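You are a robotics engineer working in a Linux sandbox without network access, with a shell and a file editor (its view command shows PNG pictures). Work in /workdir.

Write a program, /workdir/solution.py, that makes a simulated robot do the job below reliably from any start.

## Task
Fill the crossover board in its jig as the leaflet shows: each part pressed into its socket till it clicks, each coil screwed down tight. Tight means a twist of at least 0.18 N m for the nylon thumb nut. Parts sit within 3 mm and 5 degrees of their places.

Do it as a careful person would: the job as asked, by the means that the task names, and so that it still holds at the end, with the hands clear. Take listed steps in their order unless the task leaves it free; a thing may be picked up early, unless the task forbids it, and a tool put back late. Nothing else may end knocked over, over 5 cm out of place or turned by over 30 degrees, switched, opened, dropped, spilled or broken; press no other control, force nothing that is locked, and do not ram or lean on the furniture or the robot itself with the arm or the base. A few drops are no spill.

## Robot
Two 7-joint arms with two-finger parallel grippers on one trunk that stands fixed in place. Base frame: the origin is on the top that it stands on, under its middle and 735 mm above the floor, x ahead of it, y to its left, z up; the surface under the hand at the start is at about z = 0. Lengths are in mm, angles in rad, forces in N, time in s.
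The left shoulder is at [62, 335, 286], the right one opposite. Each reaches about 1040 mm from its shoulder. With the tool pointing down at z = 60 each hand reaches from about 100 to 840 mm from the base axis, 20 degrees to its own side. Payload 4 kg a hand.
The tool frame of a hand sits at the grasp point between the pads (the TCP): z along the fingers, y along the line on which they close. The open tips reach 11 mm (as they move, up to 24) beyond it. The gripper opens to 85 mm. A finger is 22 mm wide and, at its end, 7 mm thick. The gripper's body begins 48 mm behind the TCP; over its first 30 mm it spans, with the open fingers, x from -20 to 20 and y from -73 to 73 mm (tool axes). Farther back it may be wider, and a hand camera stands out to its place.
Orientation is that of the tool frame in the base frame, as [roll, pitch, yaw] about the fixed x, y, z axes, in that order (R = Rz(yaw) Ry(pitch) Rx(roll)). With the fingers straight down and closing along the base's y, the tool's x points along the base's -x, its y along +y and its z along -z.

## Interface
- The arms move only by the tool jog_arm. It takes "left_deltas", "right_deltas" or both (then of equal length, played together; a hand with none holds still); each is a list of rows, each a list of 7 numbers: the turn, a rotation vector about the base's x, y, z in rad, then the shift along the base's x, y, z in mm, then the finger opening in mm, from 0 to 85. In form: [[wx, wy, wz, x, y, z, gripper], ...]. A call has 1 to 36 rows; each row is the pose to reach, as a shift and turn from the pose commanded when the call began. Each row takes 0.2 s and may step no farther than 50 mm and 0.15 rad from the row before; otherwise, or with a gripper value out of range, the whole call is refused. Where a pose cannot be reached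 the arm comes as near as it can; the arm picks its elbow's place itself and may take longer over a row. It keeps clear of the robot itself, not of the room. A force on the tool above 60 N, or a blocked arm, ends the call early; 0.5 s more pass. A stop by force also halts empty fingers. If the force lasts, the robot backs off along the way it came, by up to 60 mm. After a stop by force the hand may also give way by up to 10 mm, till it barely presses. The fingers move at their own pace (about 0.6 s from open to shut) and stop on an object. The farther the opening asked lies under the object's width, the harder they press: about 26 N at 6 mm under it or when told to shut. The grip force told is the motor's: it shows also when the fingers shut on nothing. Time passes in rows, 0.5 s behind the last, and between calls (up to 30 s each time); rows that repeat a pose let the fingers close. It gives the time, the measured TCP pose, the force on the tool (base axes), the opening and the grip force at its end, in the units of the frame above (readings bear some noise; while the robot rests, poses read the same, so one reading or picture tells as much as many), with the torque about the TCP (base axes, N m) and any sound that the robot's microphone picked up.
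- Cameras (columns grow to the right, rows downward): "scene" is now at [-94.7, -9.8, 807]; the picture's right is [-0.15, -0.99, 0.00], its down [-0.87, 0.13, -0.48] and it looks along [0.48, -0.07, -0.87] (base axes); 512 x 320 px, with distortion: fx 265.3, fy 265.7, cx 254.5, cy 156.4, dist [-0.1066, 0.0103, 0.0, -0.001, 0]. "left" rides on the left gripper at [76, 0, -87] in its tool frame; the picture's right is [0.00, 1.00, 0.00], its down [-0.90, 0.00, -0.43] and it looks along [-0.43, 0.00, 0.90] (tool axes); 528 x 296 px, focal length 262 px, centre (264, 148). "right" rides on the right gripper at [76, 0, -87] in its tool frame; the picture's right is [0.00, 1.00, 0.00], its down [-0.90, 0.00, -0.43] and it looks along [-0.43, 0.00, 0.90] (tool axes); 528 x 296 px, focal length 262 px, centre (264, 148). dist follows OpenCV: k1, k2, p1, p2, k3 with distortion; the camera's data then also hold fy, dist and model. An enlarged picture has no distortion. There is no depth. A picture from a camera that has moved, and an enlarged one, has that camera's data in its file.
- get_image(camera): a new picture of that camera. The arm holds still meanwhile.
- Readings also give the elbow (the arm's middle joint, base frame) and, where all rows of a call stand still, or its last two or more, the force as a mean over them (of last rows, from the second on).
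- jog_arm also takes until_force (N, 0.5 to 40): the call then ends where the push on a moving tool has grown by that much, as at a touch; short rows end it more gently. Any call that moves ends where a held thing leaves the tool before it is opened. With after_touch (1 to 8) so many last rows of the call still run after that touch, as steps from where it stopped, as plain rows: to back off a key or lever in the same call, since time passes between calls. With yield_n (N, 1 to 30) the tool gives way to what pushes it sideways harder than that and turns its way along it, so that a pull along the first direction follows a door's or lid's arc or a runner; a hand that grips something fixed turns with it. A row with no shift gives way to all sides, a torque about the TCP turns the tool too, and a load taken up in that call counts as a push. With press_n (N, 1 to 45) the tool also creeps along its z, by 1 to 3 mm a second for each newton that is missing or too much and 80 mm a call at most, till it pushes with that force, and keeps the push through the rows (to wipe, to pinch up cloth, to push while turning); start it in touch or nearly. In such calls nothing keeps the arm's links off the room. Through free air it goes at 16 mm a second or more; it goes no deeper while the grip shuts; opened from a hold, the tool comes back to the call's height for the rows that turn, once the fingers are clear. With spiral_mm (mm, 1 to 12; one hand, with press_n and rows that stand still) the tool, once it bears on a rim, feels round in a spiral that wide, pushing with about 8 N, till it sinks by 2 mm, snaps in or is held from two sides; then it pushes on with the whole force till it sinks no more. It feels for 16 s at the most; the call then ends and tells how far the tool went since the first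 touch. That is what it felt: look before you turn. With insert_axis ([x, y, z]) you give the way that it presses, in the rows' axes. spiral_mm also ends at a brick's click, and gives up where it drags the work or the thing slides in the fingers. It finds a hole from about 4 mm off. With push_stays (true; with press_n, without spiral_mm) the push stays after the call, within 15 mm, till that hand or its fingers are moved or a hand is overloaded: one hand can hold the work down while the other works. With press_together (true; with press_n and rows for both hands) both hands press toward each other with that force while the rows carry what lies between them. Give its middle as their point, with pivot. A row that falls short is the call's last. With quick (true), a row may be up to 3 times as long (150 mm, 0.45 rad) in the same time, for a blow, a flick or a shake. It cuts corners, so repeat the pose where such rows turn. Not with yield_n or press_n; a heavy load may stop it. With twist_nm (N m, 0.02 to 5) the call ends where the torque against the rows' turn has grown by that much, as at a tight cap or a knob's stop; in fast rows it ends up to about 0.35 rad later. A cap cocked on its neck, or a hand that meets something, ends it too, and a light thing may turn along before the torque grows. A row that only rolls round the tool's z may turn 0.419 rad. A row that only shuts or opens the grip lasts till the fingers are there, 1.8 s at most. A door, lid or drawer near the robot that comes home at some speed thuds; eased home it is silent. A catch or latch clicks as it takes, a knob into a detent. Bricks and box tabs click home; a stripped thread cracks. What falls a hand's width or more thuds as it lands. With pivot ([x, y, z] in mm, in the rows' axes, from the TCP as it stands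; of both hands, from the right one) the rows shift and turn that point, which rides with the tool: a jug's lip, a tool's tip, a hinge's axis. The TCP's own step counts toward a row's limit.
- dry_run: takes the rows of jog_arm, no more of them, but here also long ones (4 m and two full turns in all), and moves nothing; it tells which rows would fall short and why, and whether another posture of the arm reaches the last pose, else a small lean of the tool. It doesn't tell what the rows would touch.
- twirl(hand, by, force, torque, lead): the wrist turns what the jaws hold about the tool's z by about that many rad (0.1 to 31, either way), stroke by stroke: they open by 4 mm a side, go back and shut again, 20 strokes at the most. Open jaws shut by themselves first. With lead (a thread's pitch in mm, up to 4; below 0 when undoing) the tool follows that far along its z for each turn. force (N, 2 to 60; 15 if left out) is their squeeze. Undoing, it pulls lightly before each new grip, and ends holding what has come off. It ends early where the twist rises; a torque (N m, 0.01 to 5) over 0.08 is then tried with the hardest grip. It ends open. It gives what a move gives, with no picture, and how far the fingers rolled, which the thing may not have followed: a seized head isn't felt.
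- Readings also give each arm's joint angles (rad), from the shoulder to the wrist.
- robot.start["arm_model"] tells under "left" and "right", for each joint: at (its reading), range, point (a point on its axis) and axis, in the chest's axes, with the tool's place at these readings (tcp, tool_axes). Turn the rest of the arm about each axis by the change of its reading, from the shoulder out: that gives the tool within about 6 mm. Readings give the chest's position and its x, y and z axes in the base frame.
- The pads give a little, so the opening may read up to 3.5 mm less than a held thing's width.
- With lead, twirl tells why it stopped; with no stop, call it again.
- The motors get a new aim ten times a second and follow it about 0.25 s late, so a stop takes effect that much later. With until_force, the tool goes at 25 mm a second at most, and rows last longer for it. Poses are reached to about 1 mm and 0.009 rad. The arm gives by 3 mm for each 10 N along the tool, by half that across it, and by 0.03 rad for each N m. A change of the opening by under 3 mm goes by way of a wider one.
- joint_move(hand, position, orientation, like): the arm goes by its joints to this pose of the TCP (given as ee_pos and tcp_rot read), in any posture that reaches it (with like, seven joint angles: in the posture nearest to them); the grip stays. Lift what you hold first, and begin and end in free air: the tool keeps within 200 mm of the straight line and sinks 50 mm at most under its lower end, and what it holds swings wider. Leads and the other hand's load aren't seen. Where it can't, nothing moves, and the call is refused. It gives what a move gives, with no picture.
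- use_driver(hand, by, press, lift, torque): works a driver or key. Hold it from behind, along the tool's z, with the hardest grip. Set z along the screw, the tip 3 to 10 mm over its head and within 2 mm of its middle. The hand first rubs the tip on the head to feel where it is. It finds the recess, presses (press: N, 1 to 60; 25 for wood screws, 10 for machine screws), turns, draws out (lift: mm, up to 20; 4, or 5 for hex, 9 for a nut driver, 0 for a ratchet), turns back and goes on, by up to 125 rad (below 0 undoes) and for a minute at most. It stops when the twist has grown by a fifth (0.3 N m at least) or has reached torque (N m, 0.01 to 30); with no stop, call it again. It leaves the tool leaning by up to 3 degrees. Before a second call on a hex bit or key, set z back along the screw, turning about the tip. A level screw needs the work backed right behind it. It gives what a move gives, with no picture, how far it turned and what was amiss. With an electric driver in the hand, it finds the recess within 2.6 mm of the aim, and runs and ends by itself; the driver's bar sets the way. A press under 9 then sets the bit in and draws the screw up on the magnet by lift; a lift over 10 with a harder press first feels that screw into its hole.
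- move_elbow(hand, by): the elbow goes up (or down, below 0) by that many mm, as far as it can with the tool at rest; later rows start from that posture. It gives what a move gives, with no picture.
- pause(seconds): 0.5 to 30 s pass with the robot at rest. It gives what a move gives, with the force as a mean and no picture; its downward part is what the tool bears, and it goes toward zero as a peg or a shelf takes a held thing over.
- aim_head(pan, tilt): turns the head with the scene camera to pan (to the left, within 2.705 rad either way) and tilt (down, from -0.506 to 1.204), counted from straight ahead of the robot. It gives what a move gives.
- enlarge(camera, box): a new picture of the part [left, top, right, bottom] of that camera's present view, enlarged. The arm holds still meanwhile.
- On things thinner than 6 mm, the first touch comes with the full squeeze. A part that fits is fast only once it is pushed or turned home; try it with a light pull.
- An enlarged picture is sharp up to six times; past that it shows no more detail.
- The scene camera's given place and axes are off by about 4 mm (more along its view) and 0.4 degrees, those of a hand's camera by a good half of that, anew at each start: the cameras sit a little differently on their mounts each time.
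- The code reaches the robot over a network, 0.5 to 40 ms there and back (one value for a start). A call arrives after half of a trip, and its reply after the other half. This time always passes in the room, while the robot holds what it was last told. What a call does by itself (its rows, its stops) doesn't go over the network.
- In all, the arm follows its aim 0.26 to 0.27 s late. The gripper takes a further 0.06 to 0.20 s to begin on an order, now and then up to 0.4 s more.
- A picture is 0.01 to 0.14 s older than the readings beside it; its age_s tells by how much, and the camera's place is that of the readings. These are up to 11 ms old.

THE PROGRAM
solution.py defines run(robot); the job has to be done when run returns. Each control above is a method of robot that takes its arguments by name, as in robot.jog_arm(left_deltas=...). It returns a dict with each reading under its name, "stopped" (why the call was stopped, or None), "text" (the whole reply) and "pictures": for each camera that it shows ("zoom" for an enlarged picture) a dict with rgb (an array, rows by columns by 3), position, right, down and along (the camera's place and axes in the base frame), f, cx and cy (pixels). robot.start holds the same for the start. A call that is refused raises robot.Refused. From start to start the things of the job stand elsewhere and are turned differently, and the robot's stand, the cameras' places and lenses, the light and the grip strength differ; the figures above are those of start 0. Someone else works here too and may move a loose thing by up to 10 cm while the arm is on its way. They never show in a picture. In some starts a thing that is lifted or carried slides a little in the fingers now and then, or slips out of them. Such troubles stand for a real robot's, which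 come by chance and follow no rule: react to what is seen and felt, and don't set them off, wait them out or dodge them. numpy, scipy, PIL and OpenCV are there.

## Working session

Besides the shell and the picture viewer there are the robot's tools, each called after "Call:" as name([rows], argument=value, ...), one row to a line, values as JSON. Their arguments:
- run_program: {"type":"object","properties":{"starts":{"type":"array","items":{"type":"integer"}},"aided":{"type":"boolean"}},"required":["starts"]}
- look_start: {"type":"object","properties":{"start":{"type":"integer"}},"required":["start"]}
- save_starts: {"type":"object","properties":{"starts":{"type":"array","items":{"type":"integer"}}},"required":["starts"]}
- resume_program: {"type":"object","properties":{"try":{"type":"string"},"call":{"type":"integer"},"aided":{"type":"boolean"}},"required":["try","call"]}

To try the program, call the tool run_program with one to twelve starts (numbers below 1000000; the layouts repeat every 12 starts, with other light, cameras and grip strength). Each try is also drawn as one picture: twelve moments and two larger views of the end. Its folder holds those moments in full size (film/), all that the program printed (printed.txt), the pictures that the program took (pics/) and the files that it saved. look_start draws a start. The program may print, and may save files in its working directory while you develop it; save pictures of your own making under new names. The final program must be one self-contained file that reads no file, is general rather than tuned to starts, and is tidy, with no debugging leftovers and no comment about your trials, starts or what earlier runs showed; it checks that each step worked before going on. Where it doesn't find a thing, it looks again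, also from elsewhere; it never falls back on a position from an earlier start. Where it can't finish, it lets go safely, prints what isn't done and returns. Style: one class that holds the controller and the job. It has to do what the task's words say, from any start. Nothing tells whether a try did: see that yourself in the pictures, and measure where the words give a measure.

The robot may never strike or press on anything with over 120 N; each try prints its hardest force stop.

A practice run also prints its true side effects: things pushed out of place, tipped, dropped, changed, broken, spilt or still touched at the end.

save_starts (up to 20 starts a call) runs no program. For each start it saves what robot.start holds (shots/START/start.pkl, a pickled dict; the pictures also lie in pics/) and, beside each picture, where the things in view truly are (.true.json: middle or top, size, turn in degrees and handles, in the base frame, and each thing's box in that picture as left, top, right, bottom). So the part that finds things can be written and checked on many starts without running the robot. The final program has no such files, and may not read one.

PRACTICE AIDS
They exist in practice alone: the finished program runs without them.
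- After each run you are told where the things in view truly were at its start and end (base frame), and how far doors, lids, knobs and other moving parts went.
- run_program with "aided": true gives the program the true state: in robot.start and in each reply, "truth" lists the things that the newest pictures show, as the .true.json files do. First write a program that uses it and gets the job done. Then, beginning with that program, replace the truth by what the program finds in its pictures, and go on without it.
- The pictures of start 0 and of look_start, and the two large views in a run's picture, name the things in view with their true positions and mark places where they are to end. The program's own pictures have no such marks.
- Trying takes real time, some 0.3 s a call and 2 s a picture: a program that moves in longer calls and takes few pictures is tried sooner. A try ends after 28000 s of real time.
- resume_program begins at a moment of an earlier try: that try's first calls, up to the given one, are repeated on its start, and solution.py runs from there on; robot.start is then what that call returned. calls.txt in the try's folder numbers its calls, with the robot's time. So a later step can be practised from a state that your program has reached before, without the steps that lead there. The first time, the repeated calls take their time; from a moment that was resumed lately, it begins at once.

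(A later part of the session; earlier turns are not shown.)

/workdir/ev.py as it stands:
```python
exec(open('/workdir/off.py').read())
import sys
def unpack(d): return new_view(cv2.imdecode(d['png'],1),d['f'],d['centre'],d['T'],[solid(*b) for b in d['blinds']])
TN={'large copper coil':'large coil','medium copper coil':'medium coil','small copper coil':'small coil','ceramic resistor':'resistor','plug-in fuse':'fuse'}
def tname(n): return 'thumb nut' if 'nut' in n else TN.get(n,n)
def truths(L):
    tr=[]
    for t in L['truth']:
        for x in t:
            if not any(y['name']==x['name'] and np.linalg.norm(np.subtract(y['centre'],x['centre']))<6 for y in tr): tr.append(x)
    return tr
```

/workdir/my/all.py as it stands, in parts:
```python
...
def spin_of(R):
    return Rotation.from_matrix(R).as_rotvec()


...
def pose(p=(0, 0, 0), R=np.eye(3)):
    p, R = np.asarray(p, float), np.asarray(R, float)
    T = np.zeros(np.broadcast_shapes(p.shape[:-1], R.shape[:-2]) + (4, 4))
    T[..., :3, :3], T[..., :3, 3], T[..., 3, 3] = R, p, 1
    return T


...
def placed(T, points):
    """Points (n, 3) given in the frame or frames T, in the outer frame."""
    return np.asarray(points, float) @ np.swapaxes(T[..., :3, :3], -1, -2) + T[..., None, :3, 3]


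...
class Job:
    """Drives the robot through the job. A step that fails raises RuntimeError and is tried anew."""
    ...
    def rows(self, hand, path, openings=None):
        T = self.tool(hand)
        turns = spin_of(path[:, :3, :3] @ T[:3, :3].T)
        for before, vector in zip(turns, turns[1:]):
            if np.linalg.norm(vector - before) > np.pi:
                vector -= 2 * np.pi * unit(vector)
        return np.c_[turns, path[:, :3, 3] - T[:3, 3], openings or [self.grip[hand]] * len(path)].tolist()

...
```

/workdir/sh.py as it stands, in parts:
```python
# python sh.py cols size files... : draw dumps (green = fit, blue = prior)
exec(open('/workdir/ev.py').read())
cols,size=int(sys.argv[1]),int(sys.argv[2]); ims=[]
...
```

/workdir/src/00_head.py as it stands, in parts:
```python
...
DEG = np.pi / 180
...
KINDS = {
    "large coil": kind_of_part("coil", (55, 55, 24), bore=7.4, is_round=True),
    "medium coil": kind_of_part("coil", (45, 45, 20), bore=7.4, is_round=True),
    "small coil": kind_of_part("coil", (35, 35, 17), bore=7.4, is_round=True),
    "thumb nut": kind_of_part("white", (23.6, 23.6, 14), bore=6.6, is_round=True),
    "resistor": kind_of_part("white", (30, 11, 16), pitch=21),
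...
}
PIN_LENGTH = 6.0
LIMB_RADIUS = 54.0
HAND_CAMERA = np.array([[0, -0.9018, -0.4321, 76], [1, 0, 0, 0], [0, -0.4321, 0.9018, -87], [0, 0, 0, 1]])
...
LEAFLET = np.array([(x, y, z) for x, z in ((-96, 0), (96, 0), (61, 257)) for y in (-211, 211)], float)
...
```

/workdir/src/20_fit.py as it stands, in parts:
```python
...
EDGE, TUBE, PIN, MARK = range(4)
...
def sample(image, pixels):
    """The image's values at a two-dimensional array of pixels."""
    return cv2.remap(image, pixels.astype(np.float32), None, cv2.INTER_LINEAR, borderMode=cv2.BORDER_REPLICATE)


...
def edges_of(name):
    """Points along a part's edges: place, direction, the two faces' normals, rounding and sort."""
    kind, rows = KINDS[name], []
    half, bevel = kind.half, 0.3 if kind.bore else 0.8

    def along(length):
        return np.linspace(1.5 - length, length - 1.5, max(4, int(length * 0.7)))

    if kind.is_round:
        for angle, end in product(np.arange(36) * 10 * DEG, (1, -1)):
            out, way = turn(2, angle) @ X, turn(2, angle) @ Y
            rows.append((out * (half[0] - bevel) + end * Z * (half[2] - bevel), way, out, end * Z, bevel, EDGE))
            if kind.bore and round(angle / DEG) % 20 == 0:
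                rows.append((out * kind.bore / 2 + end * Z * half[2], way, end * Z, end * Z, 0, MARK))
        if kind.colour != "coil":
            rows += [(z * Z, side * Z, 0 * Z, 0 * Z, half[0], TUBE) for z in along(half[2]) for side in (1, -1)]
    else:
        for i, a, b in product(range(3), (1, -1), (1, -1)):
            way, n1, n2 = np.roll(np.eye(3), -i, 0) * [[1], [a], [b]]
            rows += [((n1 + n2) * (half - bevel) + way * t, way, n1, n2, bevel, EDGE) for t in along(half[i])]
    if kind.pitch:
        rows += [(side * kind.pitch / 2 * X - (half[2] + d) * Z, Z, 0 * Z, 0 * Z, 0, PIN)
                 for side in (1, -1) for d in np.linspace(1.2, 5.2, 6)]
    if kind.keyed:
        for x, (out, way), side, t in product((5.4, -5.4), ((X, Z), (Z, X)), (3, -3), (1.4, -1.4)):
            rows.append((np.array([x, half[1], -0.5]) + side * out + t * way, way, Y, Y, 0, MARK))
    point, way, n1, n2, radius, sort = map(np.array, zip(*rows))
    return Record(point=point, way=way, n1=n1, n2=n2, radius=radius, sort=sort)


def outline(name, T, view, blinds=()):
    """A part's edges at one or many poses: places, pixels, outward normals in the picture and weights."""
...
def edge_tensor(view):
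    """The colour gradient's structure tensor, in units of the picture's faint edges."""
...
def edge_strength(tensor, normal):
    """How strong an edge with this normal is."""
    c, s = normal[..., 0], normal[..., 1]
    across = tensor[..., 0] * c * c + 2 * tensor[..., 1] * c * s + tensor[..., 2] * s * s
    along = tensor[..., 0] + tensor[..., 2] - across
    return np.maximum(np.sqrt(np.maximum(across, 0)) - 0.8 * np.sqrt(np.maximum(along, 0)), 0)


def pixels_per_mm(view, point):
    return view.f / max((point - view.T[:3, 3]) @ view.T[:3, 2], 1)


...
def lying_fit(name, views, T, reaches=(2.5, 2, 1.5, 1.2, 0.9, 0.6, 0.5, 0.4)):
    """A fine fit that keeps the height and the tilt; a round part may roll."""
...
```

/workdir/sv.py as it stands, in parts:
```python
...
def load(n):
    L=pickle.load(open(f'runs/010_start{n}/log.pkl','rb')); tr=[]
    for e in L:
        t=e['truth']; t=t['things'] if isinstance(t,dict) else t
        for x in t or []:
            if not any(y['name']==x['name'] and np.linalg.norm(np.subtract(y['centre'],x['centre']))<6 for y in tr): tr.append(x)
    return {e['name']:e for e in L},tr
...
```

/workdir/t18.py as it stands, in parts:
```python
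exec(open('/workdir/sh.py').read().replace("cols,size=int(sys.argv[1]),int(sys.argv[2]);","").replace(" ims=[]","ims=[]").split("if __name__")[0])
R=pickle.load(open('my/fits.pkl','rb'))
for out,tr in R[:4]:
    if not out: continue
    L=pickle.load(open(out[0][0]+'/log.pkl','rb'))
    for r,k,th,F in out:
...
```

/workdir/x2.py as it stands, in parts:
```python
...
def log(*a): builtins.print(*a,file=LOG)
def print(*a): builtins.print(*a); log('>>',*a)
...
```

View /workdir/my/a.png

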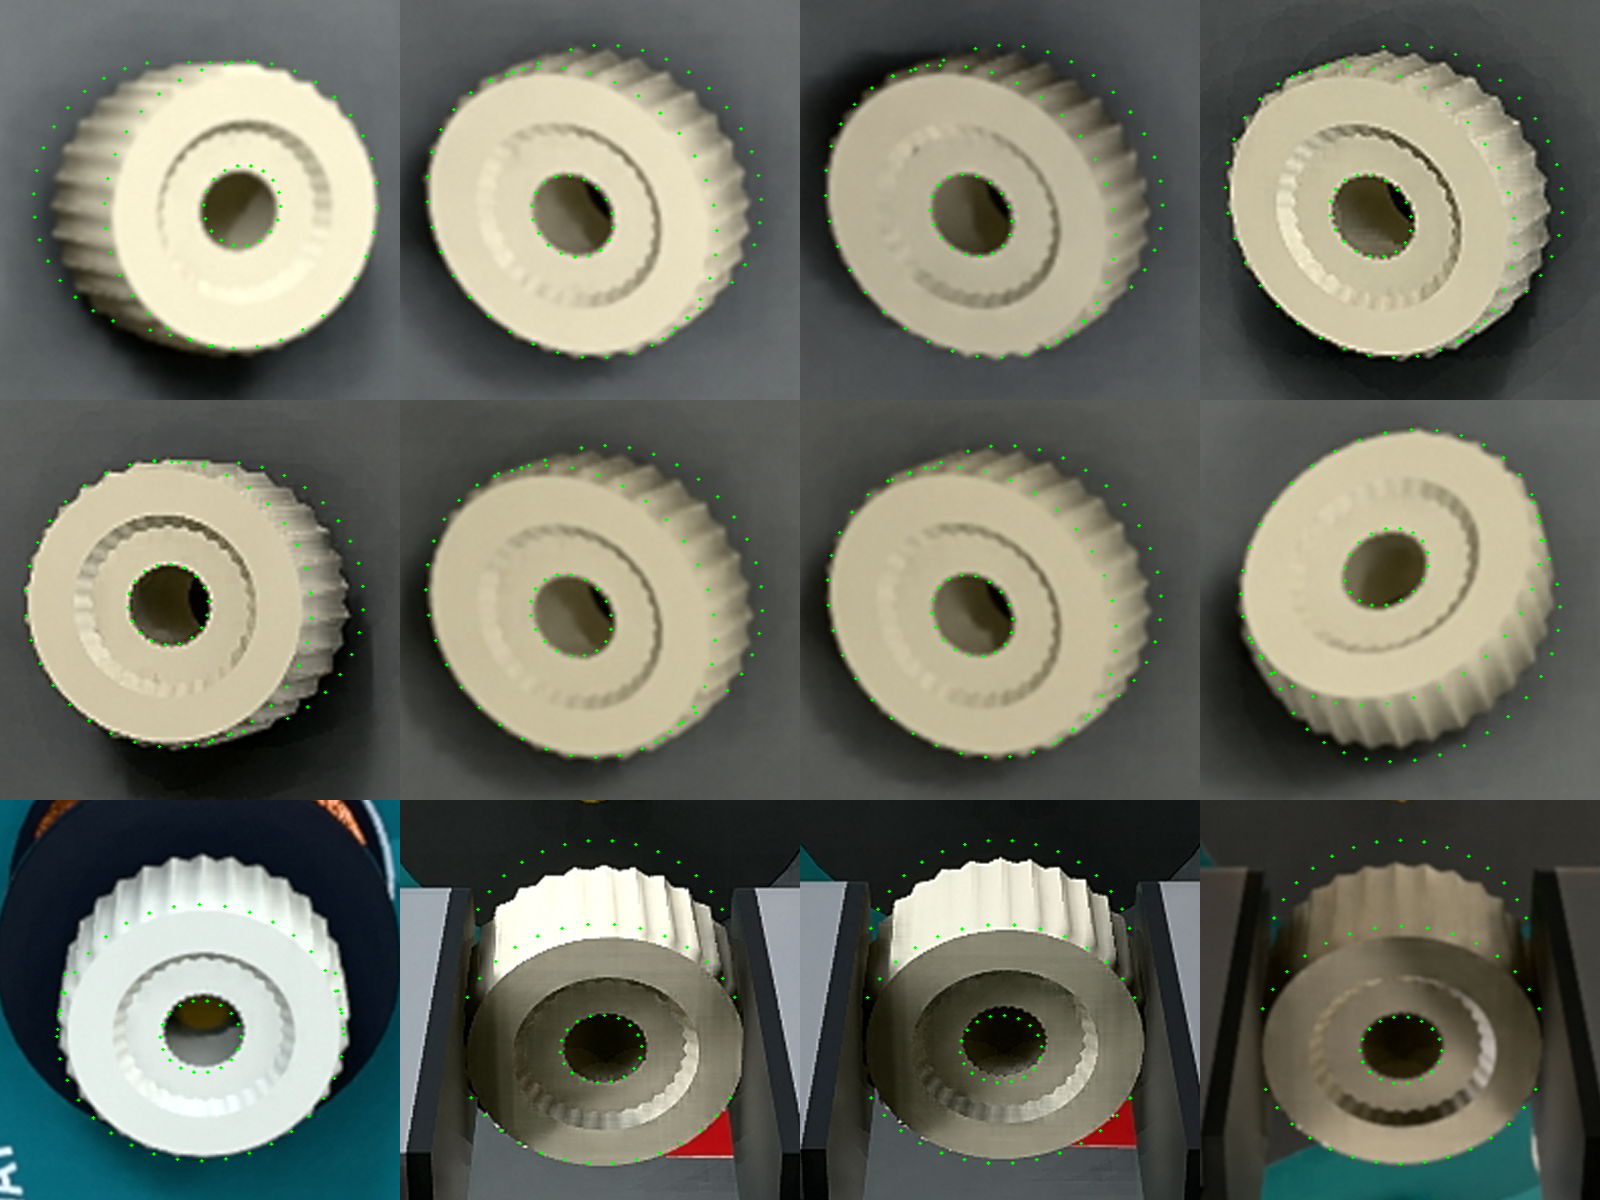

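```bash
cd /workdir; cat > lg.sh <<'E'
#!/bin/bash
sed -e 's/the force on the tool changed by as much as was asked.*/FORCE/' -e 's/; the commanded pose.*//' -e "s/'insert_axis': \[0, 0, -1\]//" -e 's/  */ /g' "$@" | uniq | cut -c1-260
E
chmod +x lg.sh; ./lg.sh runs/014_start6/log.txt | grep -v examine; python - <<'E'
import json,glob
t=json.load(open(glob.glob('/workdir/shots/0/pics/*scene*.true.json')[0]))
t=t['things'] if isinstance(t,dict) else t
for x in t[:3]: print(x)
E
```

```text
 72 scan [ 182. -574. 10.] [('grey', [286.0, -588.0]), ('grey', [313.0, -584.0]), ('grey', [280.0, -340.0])]
 75 scan [ 317. -663. 10.] []
75 #62 real122 INSTALL resistor [315. -94. 29.]
 94 #76 pick resistor right [395. 145. 6.] c0.8 tilt0 play5 X grip[ 0. 19.31 0. ] z[ 0. -1. -0.]
 in right d[-0.56 0.83 0.31] r[-0.09 -0.11 -0.03]
 closed right 30.0 30.0 21.7 [-0.3, 0.8, 0.4]
 held resistor q0.45 s22 c0.16 w49 2 vs prior (tool) [-0.08 -0. -0.12] [-0.15 -0.64 0.11] ERR[-0.42 -0.8 0.1 ]
 in left d[-1.03 0.35 -0.1 ] r[-0.16 0.08 -0.1 ]
 closed left 11.0 11.1 23.5 [0.3, 1.7, -0.8]
 held resistor q0.50 s38 c0.26 w77 3 vs prior (tool) [ 0.57 -0.04 -0.39] [-0.05 -0.17 -0.16] ERR[ 0.38 -0.3 0.31]
 slid False d[0.06 0. 0.04] r[-0. -1.84 -0.02] own-vs-all d[ 0.46 -0.02 -0.03] r[-0.03 0.37 0.07]
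 161 #115 jog_arm left {'until_force': 4} F[0.6, -1.8, 0.9] p[313.4, -94.4, 53.5] op10.9 ["stopped in row 9 (left hand): FORCE
 height d[-0.14 0.68 4.58] r[-0.15 0.52 0.32] [0.6, -1.8, 0.9]
 162 #116 jog_arm left {'press_n': 16, } F[0.6, 1.8, 11.2] p[313.9, -94.1, 48.9] op10.9 ['heard: snap']
 stands_out 0.6455248166082512 ERR[-0. 0.01 -0.18]
164 #119 real254 INSTALL red capacitor [ 267. -104. 31.]
 164 #119 pick red capacitor right [433. 132. 5.] c0.4 tilt0 play5 X grip[ 0. 21.72 -4.5 ] z[ 0. -1. -0.]
 in right d[0.47 0.38 0.71] r[-0.21 0. -0.04]
 closed right 26.0 25.9 20.7 [-0.1, -0.1, -1.0]
 held red capacitor q0.73 s47 c0.87 w65 2 vs prior (tool) [-0.51 -0. 0.02] [0.19 1.81 0.02] ERR[-0.11 0.18 -0.75]
 in left d[ 0.15 -0.93 1.36] r[-0.05 0.11 -0.1 ]
 closed left 11.0 11.2 20.9 [0.8, -1.3, 1.1]
 held red capacitor q0.57 s35 c0.59 w62 3 vs prior (tool) [ 0.1 0.05 -0.31] [-0.09 -0.53 0.01] ERR[ 0.26 0.25 -0.64]
 slid False d[ 0.49 -0.02 -0.24] r[-0. -2.55 0.05] own-vs-all d[ 0. 0. -0.27] r[ 0.01 1.91 -0.01]
 234 #163 jog_arm left {'until_force': 4} F[0.5, 0.2, -0.8] p[266.4, -104.3, 51.9] op10.9 ["stopped in row 9 (left hand): FORCE
 height d[-0.39 0.05 4.27] r[-0.05 -0.33 0.22] [0.5, 0.2, -0.8]
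 235 #164 jog_arm left {'press_n': 16, } F[-1.5, 1.2, 11.6] p[266.5, -104.2, 47.6] op10.9 ['heard: snap']
 stands_out -0.2221468120748682 ERR[-0.01 0.05 -0.17]
237 #167 real322 INSTALL yellow capacitor [ 315. -132. 35.]
 243 #173 pick yellow capacitor right [149. 238. 9.] c0.3 tilt12 play5 X grip[-0. 17.41 -3.7 ] z[ 0. -0.98 0.21]
 in right d[-0.26 -0.83 0.08] r[ 0.07 -0.08 0.1 ]
 closed right 32.0 32.7 21.0 [-0.2, -0.4, 0.4]
 ['install', 'plug_in', 'hand_over', 'travel']
>> Trouble at 276 s: the right hand finds no free way.
 278 set_aside right yellow capacitor
 285 #190 jog_arm right {'until_force': 4} F[0.6, -1.1, 0.8] p[121.8, 41.2, 26.6] op31.8 ["stopped in row 16 (right hand): FORCE
 at [125.09 40.16 9. ]
288 #192 real362 INSTALL yellow capacitor [ 315. -132. 35.]
 290 #198 pick yellow capacitor right [126. 40. 9.] c0.3 tilt12 play5 X grip[ 0. 17.42 -3.71] z[-0. -0.98 0.21]
 in right d[-0.19 0.83 -0.46] r[0.23 0.08 0.09]
 closed right 32.0 32.1 25.7 [0.2, -0.2, 0.1]
 held yellow capacitor q0.68 s63 c1.00 w92 2 vs prior (tool) [ 0.04 0.01 -0.25] [-0.04 -0.47 0.07] ERR[ 0.08 -0.08 -0.17]
 in left d[1.28 0.22 0.09] r[0.06 0.05 0.18]
 closed left 18.0 17.8 22.2 [0.1, 1.6, -0.1]
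 held yellow capacitor q0.69 s116 c0.97 w167 3 vs prior (tool) [-0.22 -0.08 -0.47] [-0.18 0.31 -0.4 ] ERR[-0.68 -0.71 0.61]
 slid False d[-0.12 -0.03 -0.03] r[-0.04 0.26 0.09] own-vs-all d[ 0.2 -0.02 0.04] r[ 0.1 -0.15 0.02]
 361 #236 jog_arm left {'until_force': 4} F[0.2, -0.9, 0.1] p[316.1, -131.8, 59.4] op17.8 ["stopped in row 8 (left hand): FORCE
 height d[-0.07 -0.04 5.08] r[-0.45 -0.13 0.13] [0.2, -0.9, 0.1]
 365 #237 jog_arm left {'press_n': 10, 'spiral_mm': 3, } F[0.1, 0.5, 1.1] p[315.6, -132.0, 54.0] op17.8 ['the left tool went since the first touch: [-0.4, 0.0, -5.1]', 'heard: snap', 'stopped in row 2 (left hand): it sank and bears again, or is held from two s
 height d[ 0.39 0.18 -0.33] r[-0.4 -0.02 0.3 ] [0.1, 0.5, 1.1]
 366 #238 jog_arm left {'press_n': 16, } F[-2.7, 5.4, 16.7] p[315.6, -132.1, 54.0] op17.8 []
 stands_out 0.05436739199250695 ERR[-0.03 0.01 -0.18]
369 #241 real455 INSTALL green terminal block [267. -60. 29.]
 384 #249 pick green terminal block left [ 162. -220. 7.] c2.8 tilt0 play5 X grip[ 0. 18.39 -12. ] z[ 0. -1. 0.]
 in left d[-0.4 -0.94 -0.32] r[ 0.09 -0.11 -0.22]
 closed left 21.0 20.9 20.8 [0.2, 0.1, -0.7]
 held green terminal block q0.53 s40 c0.88 w74 2 vs prior (tool) [-0.52 -0.01 -0.3 ] [-0.13 -1.53 0.06] ERR[ 0.24 -0.08 -0.63]
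 in right d[-0.66 0.42 1.17] r[-0.04 0.21 0.27]
 closed right 14.0 13.9 18.4 [-0.4, -0.7, 0.6]
 held green terminal block q0.51 s52 c0.89 w102 3 vs prior (tool) [ 0.05 -0.04 -0.54] [ 0.04 -2.16 0.01] ERR[ 0.29 -0.68 0.37]
 slid False d[0.11 0.01 0.31] r[0.02 1.43 0.03] own-vs-all d[-0.55 0. -0.94] r[ 0.01 -0.56 0.01]
 459 #291 jog_arm right {'until_force': 4} F[0.1, 1.2, 0.1] p[266.7, -60.7, 54.7] op13.9 ['heard: snap', "stopped in row 11 (right hand): FORCE
 height d[0.1 0.27 0.4 ] r[ 0.12 -0.01 -0.01] [0.1, 1.2, 0.1]
 460 #292 jog_arm right {'press_n': 16, } F[-2.4, -2.4, 16.9] p[266.6, -60.5, 54.0] op13.9 []
 stands_out -0.5542841825550653 ERR[1.02 0.05 0.33]
{'dry_run': [54, 48, 0], 'jog_arm': [160, 327, 457], 'move_elbow': [5, 12, 10], 'aim_head': [2, 2, 2], 'enlarge': [76, 80, 0]}
>> sim 469.0 real 541 cpu 64 MB 322
{'name': 'large copper coil', 'centre': [388.0, 143.0, 12.0], 'size': [55.0, 55.0, 24.0], 'yaw': 136.0, 'tilt': 0, 'foot_top_z': [0.0, 24.0], 'box': [181, 143, 199, 161]}
{'name': 'medium copper coil', 'centre': [460.0, 303.0, 10.0], 'size': [45.0, 45.0, 20.0], 'yaw': 170.0, 'tilt': 0, 'foot_top_z': [0.0, 20.0], 'box': [138, 134, 152, 149]}
{'name': 'small copper coil', 'centre': [428.0, 71.0, 9.0], 'size': [35.0, 35.0, 17.0], 'yaw': 0.0, 'tilt': 0, 'foot_top_z': [0.0, 17.0], 'box': [205, 134, 216, 146]}
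```

```bash
cd /workdir; ./lg.sh runs/014_start1/log.txt | grep -v examine | cut -c1-200; ./lg.sh runs/014_start11/log.txt | grep -v examine | cut -c1-200 | head -24
```

```text
 67 scan [ 192. -578. 10.] [('grey', [38.0, -457.0])]
 70 scan [ 321. -665. 10.] [('green', [304.0, -643.0]), ('white', [217.0, -601.0]), ('white', [303.0, -600.0]), ('white', [245.0, -607.0]), ('white', [304.0, -577.0]), ('white', [241.0, -441.0])]
70 #61 real112 INSTALL blue capacitor [315. -56. 38.]
 ['install', 'fetch', 'make_room']
>> Trouble at 95 s: there is no room to grip the blue capacitor.
95 #81 real156 INSTALL blue capacitor [315. -56. 38.]
 ['install', 'fetch', 'make_room']
>> Trouble at 95 s: there is no room to grip the blue capacitor.
95 #81 real162 INSTALL blue capacitor [315. -56. 38.]
 ['install', 'fetch', 'make_room']
>> Trouble at 95 s: there is no room to grip the blue capacitor.
95 #81 real167 INSTALL fuse [ 267. -148. 29.]
 142 #101 pick fuse left [ 329. -350. 5.] c0.6 tilt12 play5 X grip[ 0. 22.69 -1.76] z[ 0. -0.98 0.21]
 in left d[-0.06 -0.75 -0.02] r[-0.15 -0.08 -0.24]
 closed left 20.0 19.7 21.1 [-0.4, 1.3, -0.4]
 176 set_aside left fuse
 185 #116 jog_arm left {'until_force': 4} F[-0.8, -0.4, 0.2] p[113.1, -93.9, 27.0] op19.7 ["stopped in row 16 (left hand): FORCE
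 at [110.1 -94.87 4.5 ]
 190 #124 pick fuse left [111. -94. 5.] c4.1 tilt0 play5 X grip[ 0. 20.92 -13.5 ] z[ 0. -1. 0.]
 in left d[ 0.4 -0.32 -0.36] r[ 0.2 -0.06 -0.1 ]
 closed left 20.0 19.9 21.1 [0.5, 0.0, 0.5]
 held fuse q0.66 s40 c0.98 w61 2 vs prior (tool) [-0.36 -0.04 -0.09] [ 0.07 1.6 -0.04] ERR[0.05 0.2 0.19]
 in right d[ 0.07 -0.39 0.63] r[ 0.03 0.2 -0.24]
 closed right 9.0 9.1 26.7 [0.0, -0.4, 0.0]
 held fuse q0.53 s41 c0.89 w79 3 vs prior (tool) [ 0.06 0.04 -0.76] [-0.14 -3.27 0. ] ERR[ 0.27 -0.35 0.63]
 slid False d[ 0.08 -0. 0.1 ] r[0. 0.15 0. ] own-vs-all d[-0.59 0. -0.75] r[-0. 1.01 -0. ]
 252 #161 jog_arm right {'until_force': 4} F[-0.4, -0.2, 0.4] p[266.9, -149.5, 55.4] op9.0 ["stopped in row 7 (right hand): FORCE
 height d[0.02 0.5 4.93] r[ 0.17 -0.13 0.17] [-0.4, -0.2, 0.4]
 254 #162 jog_arm right {'press_n': 10, 'spiral_mm': 3, } F[-0.2, 0.2, -0.6] p[266.7, -150.1, 51.1] op9.0 ['the right tool went since the first touch: [-0.2, -0.3, -3.1]', 'heard: snap', 'stopped in r
 height d[-0.65 0.62 0.62] r[-0.05 0.05 0.33] [-0.2, 0.2, -0.6]
 256 #163 jog_arm right {'press_n': 16, } F[-1.9, -1.0, 14.9] p[266.7, -150.0, 50.8] op9.0 []
 stands_out 0.1440084384007747 ERR[ 0.07 1.04 -0.19]
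261 #169 real326 INSTALL grey terminal block [ 267. -192. 29.]
 282 #181 pick grey terminal block right [ 33. -457. 7.] c0.7 tilt36 play5 X grip[-0. 20.27 12.87] z[ 0. -0.81 -0.59]
 in right d[-0.33 -0.9 -0.29] r[-0.13 -0.1 -0.14]
 closed right 21.0 20.9 20.8 [-1.0, -0.1, 0.0]
 306 set_aside right grey terminal block
 316 #196 jog_arm right {'until_force': 4} F[0.0, -0.3, 0.9] p[118.2, -85.4, 27.8] op20.9 ["stopped in row 16 (right hand): FORCE
 at [110.1 -94.87 7. ]
 325 #204 pick grey terminal block right [110. -96. 7.] c3.8 tilt12 play5 X grip[ 0. 20.14 -12.59] z[-0. -0.98 -0.21]
 in right d[ 0.12 0.19 -0.48] r[ 0.04 0.02 -0.25]
 closed right 21.0 20.7 21.8 [-0.1, 0.5, -0.4]
 held grey terminal block q0.33 s25 c0.00 w76 2 vs prior (tool) [-0.55 0. 0.15] [ 0.03 3.16 -0.11] ERR[-0.5 0.15 -0.67]
 ['install', 'plug_in', 'hand_over']
>> Trouble at 362 s: the grey terminal block has slid too far for a handover.
 365 set_aside right grey terminal block
 377 #227 jog_arm right {'until_force': 4} F[-0.7, 0.9, 0.8] p[87.3, 136.0, 28.4] op20.7 ["stopped in row 16 (right hand): FORCE
 at [ 95.24 145.13 7. ]
379 #229 real437 INSTALL grey terminal block [ 267. -192. 29.]
 398 #238 pick grey terminal block right [ 94. 145. 7.] c2.6 tilt0 play5 X grip[ -0. 18.38 -12. ] z[-0. -1. -0.]
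 in right d[-0.6 0.45 1.08] r[-0.09 0.11 0.04]
 closed right 21.0 21.3 21.6 [-0.2, 0.0, 1.0]
 held grey terminal block q0.32 s23 c0.00 w74 2 vs prior (tool) [-0.66 0.13 0.14] [0.17 2.5 0.1 ] ERR[-0.78 -0.59 -0.37]
 in left d[ 0.72 -0.34 0.12] r[-0.23 0.19 0.14]
 closed left 14.0 14.3 23.6 [-1.1, -0.1, 0.1]
 held grey terminal block q0.50 s27 c0.63 w54 3 vs prior (tool) [ 0.2 0.03 -0.61] [-0.1 0.95 0.06] ERR[-0.59 -0.01 -0.59]
 slid False d[ 0.54 -0.01 -0.27] r[-0. -2.73 0.01] own-vs-all d[-0.04 0. 0.08] r[ 0.01 0.59 -0.02]
 476 #282 jog_arm left {'until_force': 4} F[-0.4, -0.5, 1.0] p[267.4, -193.0, 53.7] op14.1 ['heard: snap', "stopped in row 11 (left hand): FORCE
 height d[-0.33 -0.55 -0.22] r[-0.14 0.1 -0.13] [-0.4, -0.5, 1.0]
 478 #283 jog_arm left {'press_n': 16, } F[-2.4, 4.0, 17.1] p[267.4, -193.0, 53.6] op14.1 []
 stands_out 0.6762110984465046 ERR[0.05 0.04 0.33]
>> Not done: the blue capacitor at [ 0. 114.] on the board.
{'dry_run': [62, 61, 0], 'jog_arm': [138, 269, 470], 'aim_head': [2, 2, 2], 'enlarge': [77, 73, 0], 'move_elbow': [9, 13, 15]}
>> sim 487.2 real 529 cpu 100 MB 304
 68 scan [ 196. -624. 10.] [('orange', [203.0, -564.0]), ('white', [162.0, -571.0])]
 71 scan [ 311. -713. 10.] [('green', [410.0, -724.0])]
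71 #60 real115 INSTALL blue capacitor [ 315. -106. 38.]
 88 #72 pick blue capacitor left [ 191. -228. 10.] c1.6 tilt12 play5 X grip[ 1.26 -17.14 -6.75] z[-0.07 0.98 0.21]
 in left d[ 0.99 0.19 -1.45] r[ 0.2 -0.09 -0.04]
 closed left 20.0 19.8 22.7 [-0.4, 0.2, 0.7]
 held blue capacitor q0.58 s60 c0.70 w104 2 vs prior (tool) [-0.88 -0.05 0.63] [-7. 0.63 1.17] ERR[ 0.37 -1.16 0.17]
 in right d[-1.17 -0.3 0.12] r[-0.1 0.08 0.2 ]
 closed right 20.0 19.5 23.3 [0.6, -0.4, -0.4]
 held blue capacitor q0.51 s84 c0.71 w165 3 vs prior (tool) [ 0.17 -0.05 -0.1 ] [ 0.3 -0.61 5.66] ERR[ 0.33 -0.96 0.58]
 slid False d[-0.39 -0.01 0.91] r[-0.09 0.16 -0. ] own-vs-all d[-0.02 0.01 -0.63] r[ 0.16 -0.87 -0. ]
 157 #111 jog_arm right {'until_force': 4} F[-0.1, 0.3, -0.1] p[314.9, -105.5, 76.2] op19.5 ["stopped in row 4 (right hand): FORCE
 height d[0.3 0.05 7.83] r[0.03 0.05 0.19] [-0.1, 0.3, -0.1]
 164 #112 jog_arm right {'press_n': 10, 'spiral_mm': 3, } F[1.0, -0.1, -0.6] p[312.5, -105.7, 68.8] op19.5 ['the right tool went since the first touch: [-2.2, -0.4, -6.6]', 'heard: snap', 'stopped in 
 height d[2.48 0.42 0.43] r[ 0.36 0.47 -1.19] [1.0, -0.1, -0.6]
 166 #113 jog_arm right {'press_n': 16, } F[0.7, -1.8, 14.2] p[314.5, -105.5, 67.4] op19.5 []
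 stands_out 1.005021843636058 ERR[ 1.07 -0.02 -0.19]
168 #116 real252 INSTALL fuse [ 267. -198. 29.]
 182 #129 pick fuse right [ 204. -564. 5.] c4.2 tilt0 play5 X grip[ 0. 20.92 -13.5 ] z[-0. -1. -0.]
 in right d[-0.58 0.16 -0.58] r[-0.09 -0.11 0.11]
 closed right 20.0 20.2 24.8 [0.9, 0.1, -0.1]
 held fuse q0.65 s38 c0.98 w58 2 vs prior (tool) [ 0.25 0.1 -0.41] [-0.01 1.77 0.33] ERR[-0.33 -0.01 -0.05]
 in left d[-0.27 -0.43 0.14] r[ 0.22 -0.25 0.1 ]
 closed left 9.0 8.8 30.4 [0.3, -1.0, 0.5]
```

```bash
cd /workdir; ./lg.sh runs/014_start8/log.txt | grep -B12 -A12 "Trouble" | cut -c1-220; ./lg.sh runs/014_start3/log.txt | grep -B6 -A3 "free way" | cut -c1-200;  ./lg.sh runs/014_start1/log.txt | grep examine | head -4; ls runs/014_start1 | head -30
```

```text
 in left d[ 0.13 -0.72 0.13] r[ 0.17 0.03 -0.16]
 closed left 11.0 11.0 31.0 [0.7, 0.3, 1.2]
 held red capacitor q0.50 s30 c0.49 w61 3 vs prior (tool) [ 0.27 -0.02 -0.56] [-0.06 -0.3 -0.07] ERR[ 0.17 0.41 -0.77]
 slid True d[ 1.54 -0.03 -1.55] r[ 0. -0.98 0.05] own-vs-all d[-0.76 -0.01 0.71] r[0.03 0.31 0.01]
 held red capacitor q0.47 s29 c0.44 w61 3 vs prior (tool) [ 0.34 0.05 -0.35] [-0.06 -0.55 0.17] ERR[ 0.11 0.39 -0.93]
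 slid True d[ 1.31 -0.02 -1.27] r[-0. -0.74 0.04] own-vs-all d[-0.51 -0.02 0.44] r[0.03 0.81 0.03]
 held red capacitor q0.53 s32 c0.52 w61 3 vs prior (tool) [-0.32 -0. -0.04] [-0.02 1.12 -0.07] ERR[0.01 0.85 0.11]
 slid True d[ 1.45 -0.02 -1.4 ] r[ 0.01 -2.86 0.04] own-vs-all d[-0.68 -0.01 0.28] r[0.01 1.78 0.02]
 held red capacitor q0.50 s30 c0.48 w61 3 vs prior (tool) [0.21 0.06 0.15] [-0.03 -1.26 0.19] ERR[ 0.34 0.24 -0.14]
 slid True d[ 1.83 -0.01 -1.73] r[ 0.01 -1.34 0.03] own-vs-all d[-0.97 -0.02 0.87] r[0.02 1.36 0.02]
 328 #217 jog_arm left {} F[1.0, 0.6, 0.7] p[308.0, -11.2, 58.5] op10.6 ['stops so far: 1, the hardest at 65 N', 'stopped in row 12 (left hand): the force on the tool passed its limit at 65 N (the readings are from after
 ['install', 'plug_in', 'lower', 'settle', 'jog']
>> Trouble at 328 s: the left hand was stopped: stopped in row 12 (left hand): the force on the tool passed its limit at 65 N (the readings are from after the stop) (hand on the other arm)
 331 #218 jog_arm right {'until_force': 15} F[1.1, 0.2, 0.5] p[411.0, -69.7, 136.9] op34.8 ['stops so far: 1, the hardest at 65 N']
 334 #219 jog_arm left {'until_force': 15} F[-0.7, 0.2, 0.1] p[308.2, -10.3, 103.1] op10.6 ['stops so far: 1, the hardest at 65 N']
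 334 set_aside left red capacitor
 339 #221 jog_arm right {} F[0.2, -0.6, 0.4] p[224.3, -695.4, 299.5] op34.8 ['stops so far: 1, the hardest at 65 N']
 341 #223 jog_arm left {} F[-0.6, -0.7, -0.4] p[395.8, 114.9, 74.5] op10.6 ['stops so far: 1, the hardest at 65 N']
 345 #224 jog_arm left {'until_force': 4} F[0.5, 0.9, 0.2] p[392.9, 114.2, 35.2] op10.6 ['stops so far: 1, the hardest at 65 N', "stopped in row 16 (left hand): FORCE
 346 #225 jog_arm left {} F[0.5, 0.1, 0.0] p[392.9, 114.2, 35.1] op26.7 ['stops so far: 1, the hardest at 65 N']
 347 #226 jog_arm left {} F[0.7, -0.6, -0.5] p[392.7, 115.4, 90.6] op26.7 ['stops so far: 1, the hardest at 65 N']
 at [394.99 114.91 16. ]
347 #226 real422 INSTALL red capacitor [ 267. -104. 31.]
 349 #228 jog_arm left {} F[-0.2, -0.4, 0.3] p[310.9, 120.4, 116.9] op26.7 ['stops so far: 1, the hardest at 65 N']
 350 #231 jog_arm left {} F[-0.3, 0.3, -0.2] p[389.8, 197.0, 117.7] op26.7 ['stops so far: 1, the hardest at 65 N']
 880 examine white [ 171. -558. 10.] [0, np.float64(11.9635632375431)] []
 888 examine white [ 258. -534. 10.] [np.float64(11.9635632375431)] []
 898 examine grey [ 101. -190. 10.] [0] ['grey terminal block q0.55 s64 c0.83 w117 [ 101.3 -192.4 7. ] up[ 0. 1. -0.]']
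 921 examine grey [407. 153. 10.] [0] []
 935 examine grey [ 16. -358. 10.] [0] []
 ['install', 'fetch', 'find', 'examine', 'look', 'travel']
>> Trouble at 942 s: the right hand finds no free way.
942 #360 real1019 INSTALL thumb nut [ 322. -255. 38.]
 ['install', 'fetch', 'find', 'examine', 'look', 'travel']
>> Trouble at 943 s: the right hand finds no free way.
943 #363 real1021 INSTALL thumb nut [ 322. -255. 38.]
 954 scan [ 178. -573. 10.] [('grey', [-29.0, -299.0])]
 957 scan [ 303. -662. 10.] [('white', [258.0, -555.0]), ('white', [260.0, -529.0]), ('white', [257.0, -470.0]), ('grey', [453.0, -565.0])]
 80 examine blue [573. 55. 10.] [0] ['blue capacitor q0.65 s86 c0.94 w133 [584.5 53.5 10. ] up[ 0.1 -1. 0. ]']
 88 examine coil [585. 74. 20.] [0] []
 95 examine coil [565. 41. 20.] [0] []
 129 examine orange [ 327. -347. 10.] [0] ['fuse q0.68 s66 c0.97 w98 [ 329.2 -349.7 4.5] up[-0. 1. -0.]']
calls.txt
d0087.8_exam.pkl
d0094.8_exam.pkl
d0141.9_exam.pkl
d0190.4_exam.pkl
d0223.3_held.pkl
d0236.4_held.pkl
d0245.6_hover.pkl
d0261.3_seat.pkl
d0268.7_exam.pkl
d0281.5_exam.pkl
d0325.1_exam.pkl
d0361.8_held.pkl
d0398.1_exam.pkl
d0445.9_held.pkl
d0459.4_held.pkl
d0469.4_hover.pkl
d0480.2_seat.pkl
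film
film.png
log.txt
pics
plan0062.jpg
plan0067.jpg
plan0070.jpg
printed.txt
solution.py
state0061.pkl
state0081.pkl
state0169.pkl
```

View /workdir/runs/014_start1/film.png

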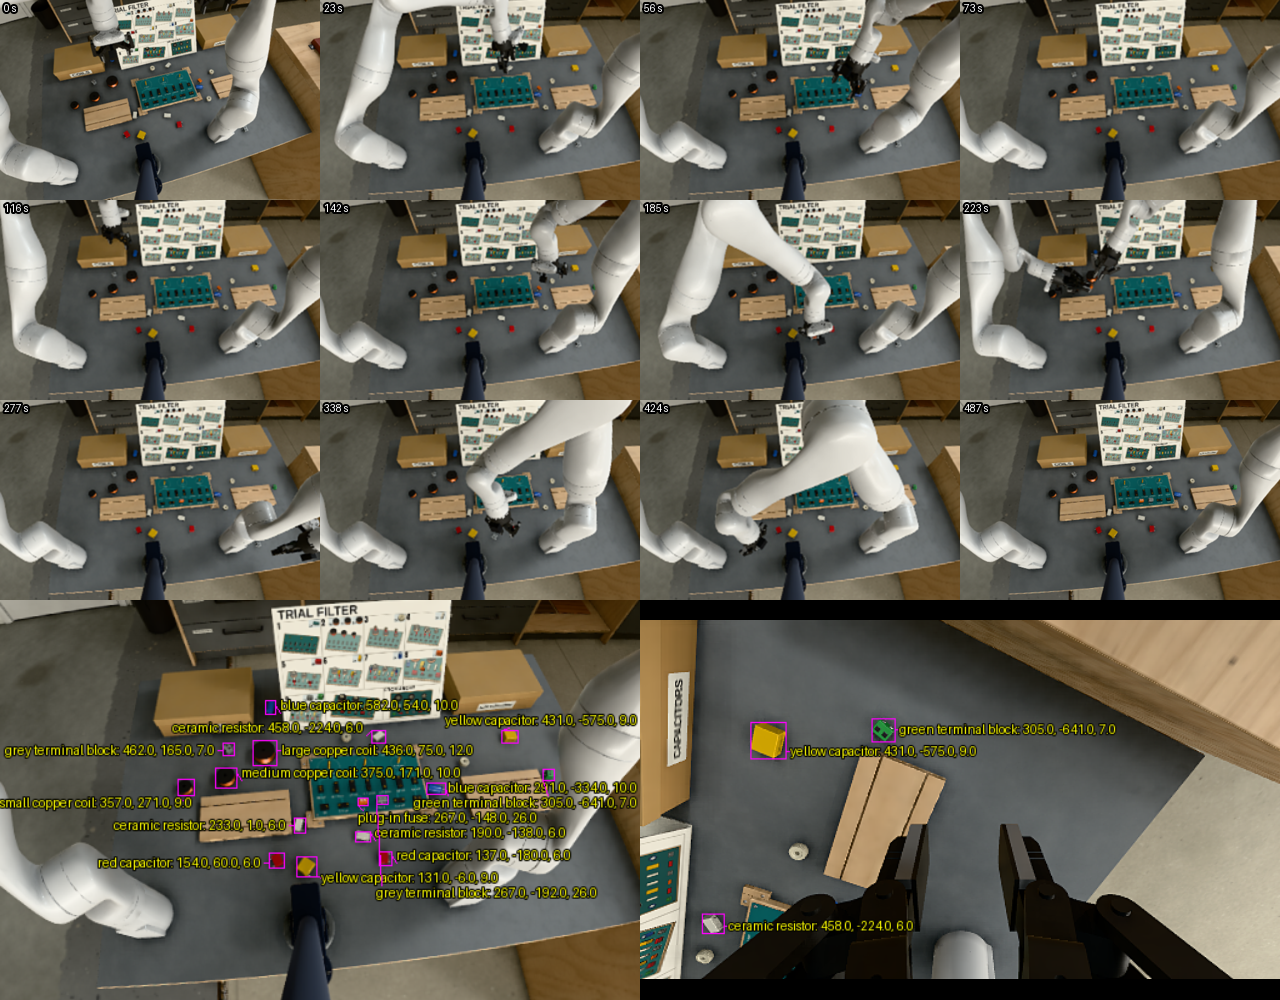

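```bash
cd /workdir; python - <<'E'
def sub(p,*pairs):
    s=open(p).read()
    for a,b in pairs:
        assert s.count(a)==1,(p,a,s.count(a))
        s=s.replace(a,b)
    open(p,'w').write(s)
open('/workdir/sub.py','w').write('''def sub(p,*pairs):
    p='/workdir/'+p if p[0]!='/' else p; s=open(p).read()
    for a,b in pairs:
        assert s.count(a)==1,(p,a,s.count(a))
        s=s.replace(a,b)
    open(p,'w').write(s)
''')
sub('src/20_fit.py',('''            rows.append((out * (half[0] - bevel) + end * Z * (half[2] - bevel), way, out, end * Z, bevel, EDGE))
''','''            radius, height = rims[end < 0]
            rows.append((out * (radius - bevel) + Z * (height - end * bevel), way, out, end * Z, bevel, EDGE))
'''),('''    if kind.is_round:
        for angle, end''','''    if kind.is_round:
        rims = NUT_RIMS if name == "thumb nut" else ((half[0], half[2]), (half[0], -half[2]))
        for angle, end'''),
('''            rows += [(z * Z, side * Z, 0 * Z, 0 * Z, half[0], TUBE) for z in along(half[2]) for side in (1, -1)]''',
'''            rows += [(z * Z, side * Z, 0 * Z, 0 * Z, half[0], TUBE) for z in along(half[2]) for side in (1, -1) if z > rims[1][1]]'''))
sub('src/00_head.py',('PIN_LENGTH = 6.0\n','# Radius and height of the upper and the lower rim of a nut\'s knurled wheel, which stands on a narrower boss.\nNUT_RIMS = ((11.4, 7.0), (11.7, -4.0))\nPIN_LENGTH = 6.0\n'))
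E
cat > t19.py <<'E'
exec(open('/workdir/ev.py').read())
R=pickle.load(open('my/fits.pkl','rb')); acc={}
def offs(name,T,v,tag):
    e=edges_of(name); o=outline(name,T,v,v.blinds); sc=pixels_per_mm(v,T[:3,3]); st=np.linspace(-1.3,1.3,53)
    s=edge_strength(sample(edge_tensor(v),o.pixels[:,None]+o.normal[:,None]*st[:,None]*sc),o.normal[:,None]); k=s.argmax(1)
    for i in np.nonzero((o.weight>0)&(s.max(1)>1))[0]:
        if KINDS[name].is_round: g=(('top' if e.point[i,2]>0 else 'bot')+('rim' if o.rim[i] else 'crease') if e.sort[i]==EDGE else ['','tube','pin','mark'][e.sort[i]])
        else: g='XYZ'[np.abs(e.way[i]).argmax()]+('rim' if o.rim[i] else 'crease') if e.sort[i]==EDGE else None
        if g and g!='pin': acc.setdefault((name,tag,g),[]).append(st[k[i]])
for out,tr in R:
    if not out: continue
    L=pickle.load(open(out[0][0]+'/log.pkl','rb'))
    for r,k,th,F in out:
        f=F[0]
        if f['score']>55 and KINDS[f['name']].bore and abs(f['T'][2,2])>.999:
            V=[unpack(v) for v in L['log'][k]['views']]; T=lying_fit(f['name'],V,f['T'],(.9,.6,.4))
            for v in V: offs(f['name'],T,v,'lying')
for f in glob.glob('runs/014*/*held.pkl'):
    d=pickle.load(open(f,'rb'))
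    if KINDS[d['name']].bore: offs(d['name'],d['prior'],unpack(d['views'][0]),'held')
for k in sorted(acc): print(k,len(acc[k]),np.percentile(acc[k],(25,50,75)))
E
OMP_NUM_THREADS=1 python t19.py; cat > t20.py <<'E'
exec(open('/workdir/ev.py').read())
st=pickle.load(open('shots/0/start.pkl','rb'))
class Rb: start=st
def load(f):
    j=Job(Rb); vars(j).update(pickle.load(open(f,'rb'))); return j
E
python - <<'E'
exec(open('/workdir/t20.py').read())
j=load('runs/014_start1/state0081.pkl'); t=[t for t in j.things if t.name][0]; print(t.T)
print('leaf',j.leaflet[:3,3],spin_of(j.leaflet[:3,:3])/DEG,placed(j.leaflet,LEAFLET))
for f in j.fixtures: print(f.name,f.T[:3,3],spin_of(f.T[:3,:3])/DEG,placed(f.T,np.array([[-1,-1,1],[1,-1,1]])*KINDS[f.name].half))
E
```

```text
('large coil', 'held', 'botrim') 29 [0.05 0.25 0.3 ]
('large coil', 'held', 'mark') 36 [-0.16  0.    0.2 ]
('large coil', 'held', 'topcrease') 28 [1.1 1.3 1.3]
('large coil', 'held', 'toprim') 33 [0.15 0.2  0.35]
('large coil', 'lying', 'botrim') 302 [-1.2   0.03  0.3 ]
('large coil', 'lying', 'mark') 396 [-0.1   0.05  0.16]
('large coil', 'lying', 'topcrease') 301 [0.5 0.7 0.9]
('large coil', 'lying', 'toprim') 490 [0.35 0.5  0.7 ]
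('medium coil', 'lying', 'botrim') 289 [-1.3  -1.15  0.2 ]
('medium coil', 'lying', 'mark') 360 [-0.05  0.05  0.2 ]
('medium coil', 'lying', 'topcrease') 285 [0.55 0.75 0.95]
('medium coil', 'lying', 'toprim') 429 [0.4  0.55 0.75]
('small coil', 'held', 'botrim') 46 [-1.19  0.35  0.45]
('small coil', 'held', 'mark') 54 [-0.1  -0.05  0.05]
('small coil', 'held', 'topcrease') 44 [0.3  0.95 1.3 ]
('small coil', 'held', 'toprim') 51 [0.4  0.45 0.55]
('small coil', 'lying', 'botrim') 335 [-1.25 -1.    0.15]
('small coil', 'lying', 'mark') 396 [-0.15  0.    0.2 ]
('small coil', 'lying', 'topcrease') 331 [0.45 0.8  1.  ]
('small coil', 'lying', 'toprim') 456 [0.3 0.5 0.7]
('thumb nut', 'held', 'botrim') 101 [-0.85 -0.6  -0.35]
('thumb nut', 'held', 'mark') 126 [-0.35 -0.15  0.09]
('thumb nut', 'held', 'topcrease') 108 [-0.76 -0.35 -0.1 ]
('thumb nut', 'held', 'toprim') 112 [0.05 0.35 0.61]
('thumb nut', 'lying', 'botrim') 974 [-0.4  -0.15  0.05]
('thumb nut', 'lying', 'mark') 1080 [-0.4  -0.25 -0.1 ]
('thumb nut', 'lying', 'topcrease') 967 [-0.15  0.05  0.9 ]
('thumb nut', 'lying', 'toprim') 1182 [0.   0.1  0.25]
('thumb nut', 'lying', 'tube') 354 [-0.3   0.15  0.35]
[[ -0.2   -0.02   0.98 584.52]
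 [ -0.97  -0.09  -0.21  53.51]
 [  0.09  -1.     0.    10.  ]
 [  0.     0.     0.     1.  ]]
leaf [ 602.57 -190.62    0.  ] [0.  0.  0.9] [[ 509.91 -403.11    0.  ]
 [ 503.26   18.84    0.  ]
 [ 701.88 -400.08    0.  ]
 [ 695.23   21.87    0.  ]
 [ 666.89 -400.63  257.  ]
 [ 660.24   21.32  257.  ]]
carton [ 595.78 -554.6    39.99] [-0.15  0.51  1.16] [[ 519.58 -675.57   81.01]
 [ 677.54 -672.36   79.6 ]]
carton [595.09 218.29  39.91] [ 0.13  0.42 -1.87] [[512.53 101.33  80.23]
 [670.44  96.18  79.06]]
rack [270.42 125.4    6.02] [ 0.11  0.02 -0.14] [[215.17  20.52  11.84]
 [325.17  20.25  11.8 ]]
rack [ 262.74 -509.38    6.03] [ 0.03 -0.03  0.67] [[ 208.97 -615.02   11.95]
 [ 318.96 -613.73   12.01]]
```

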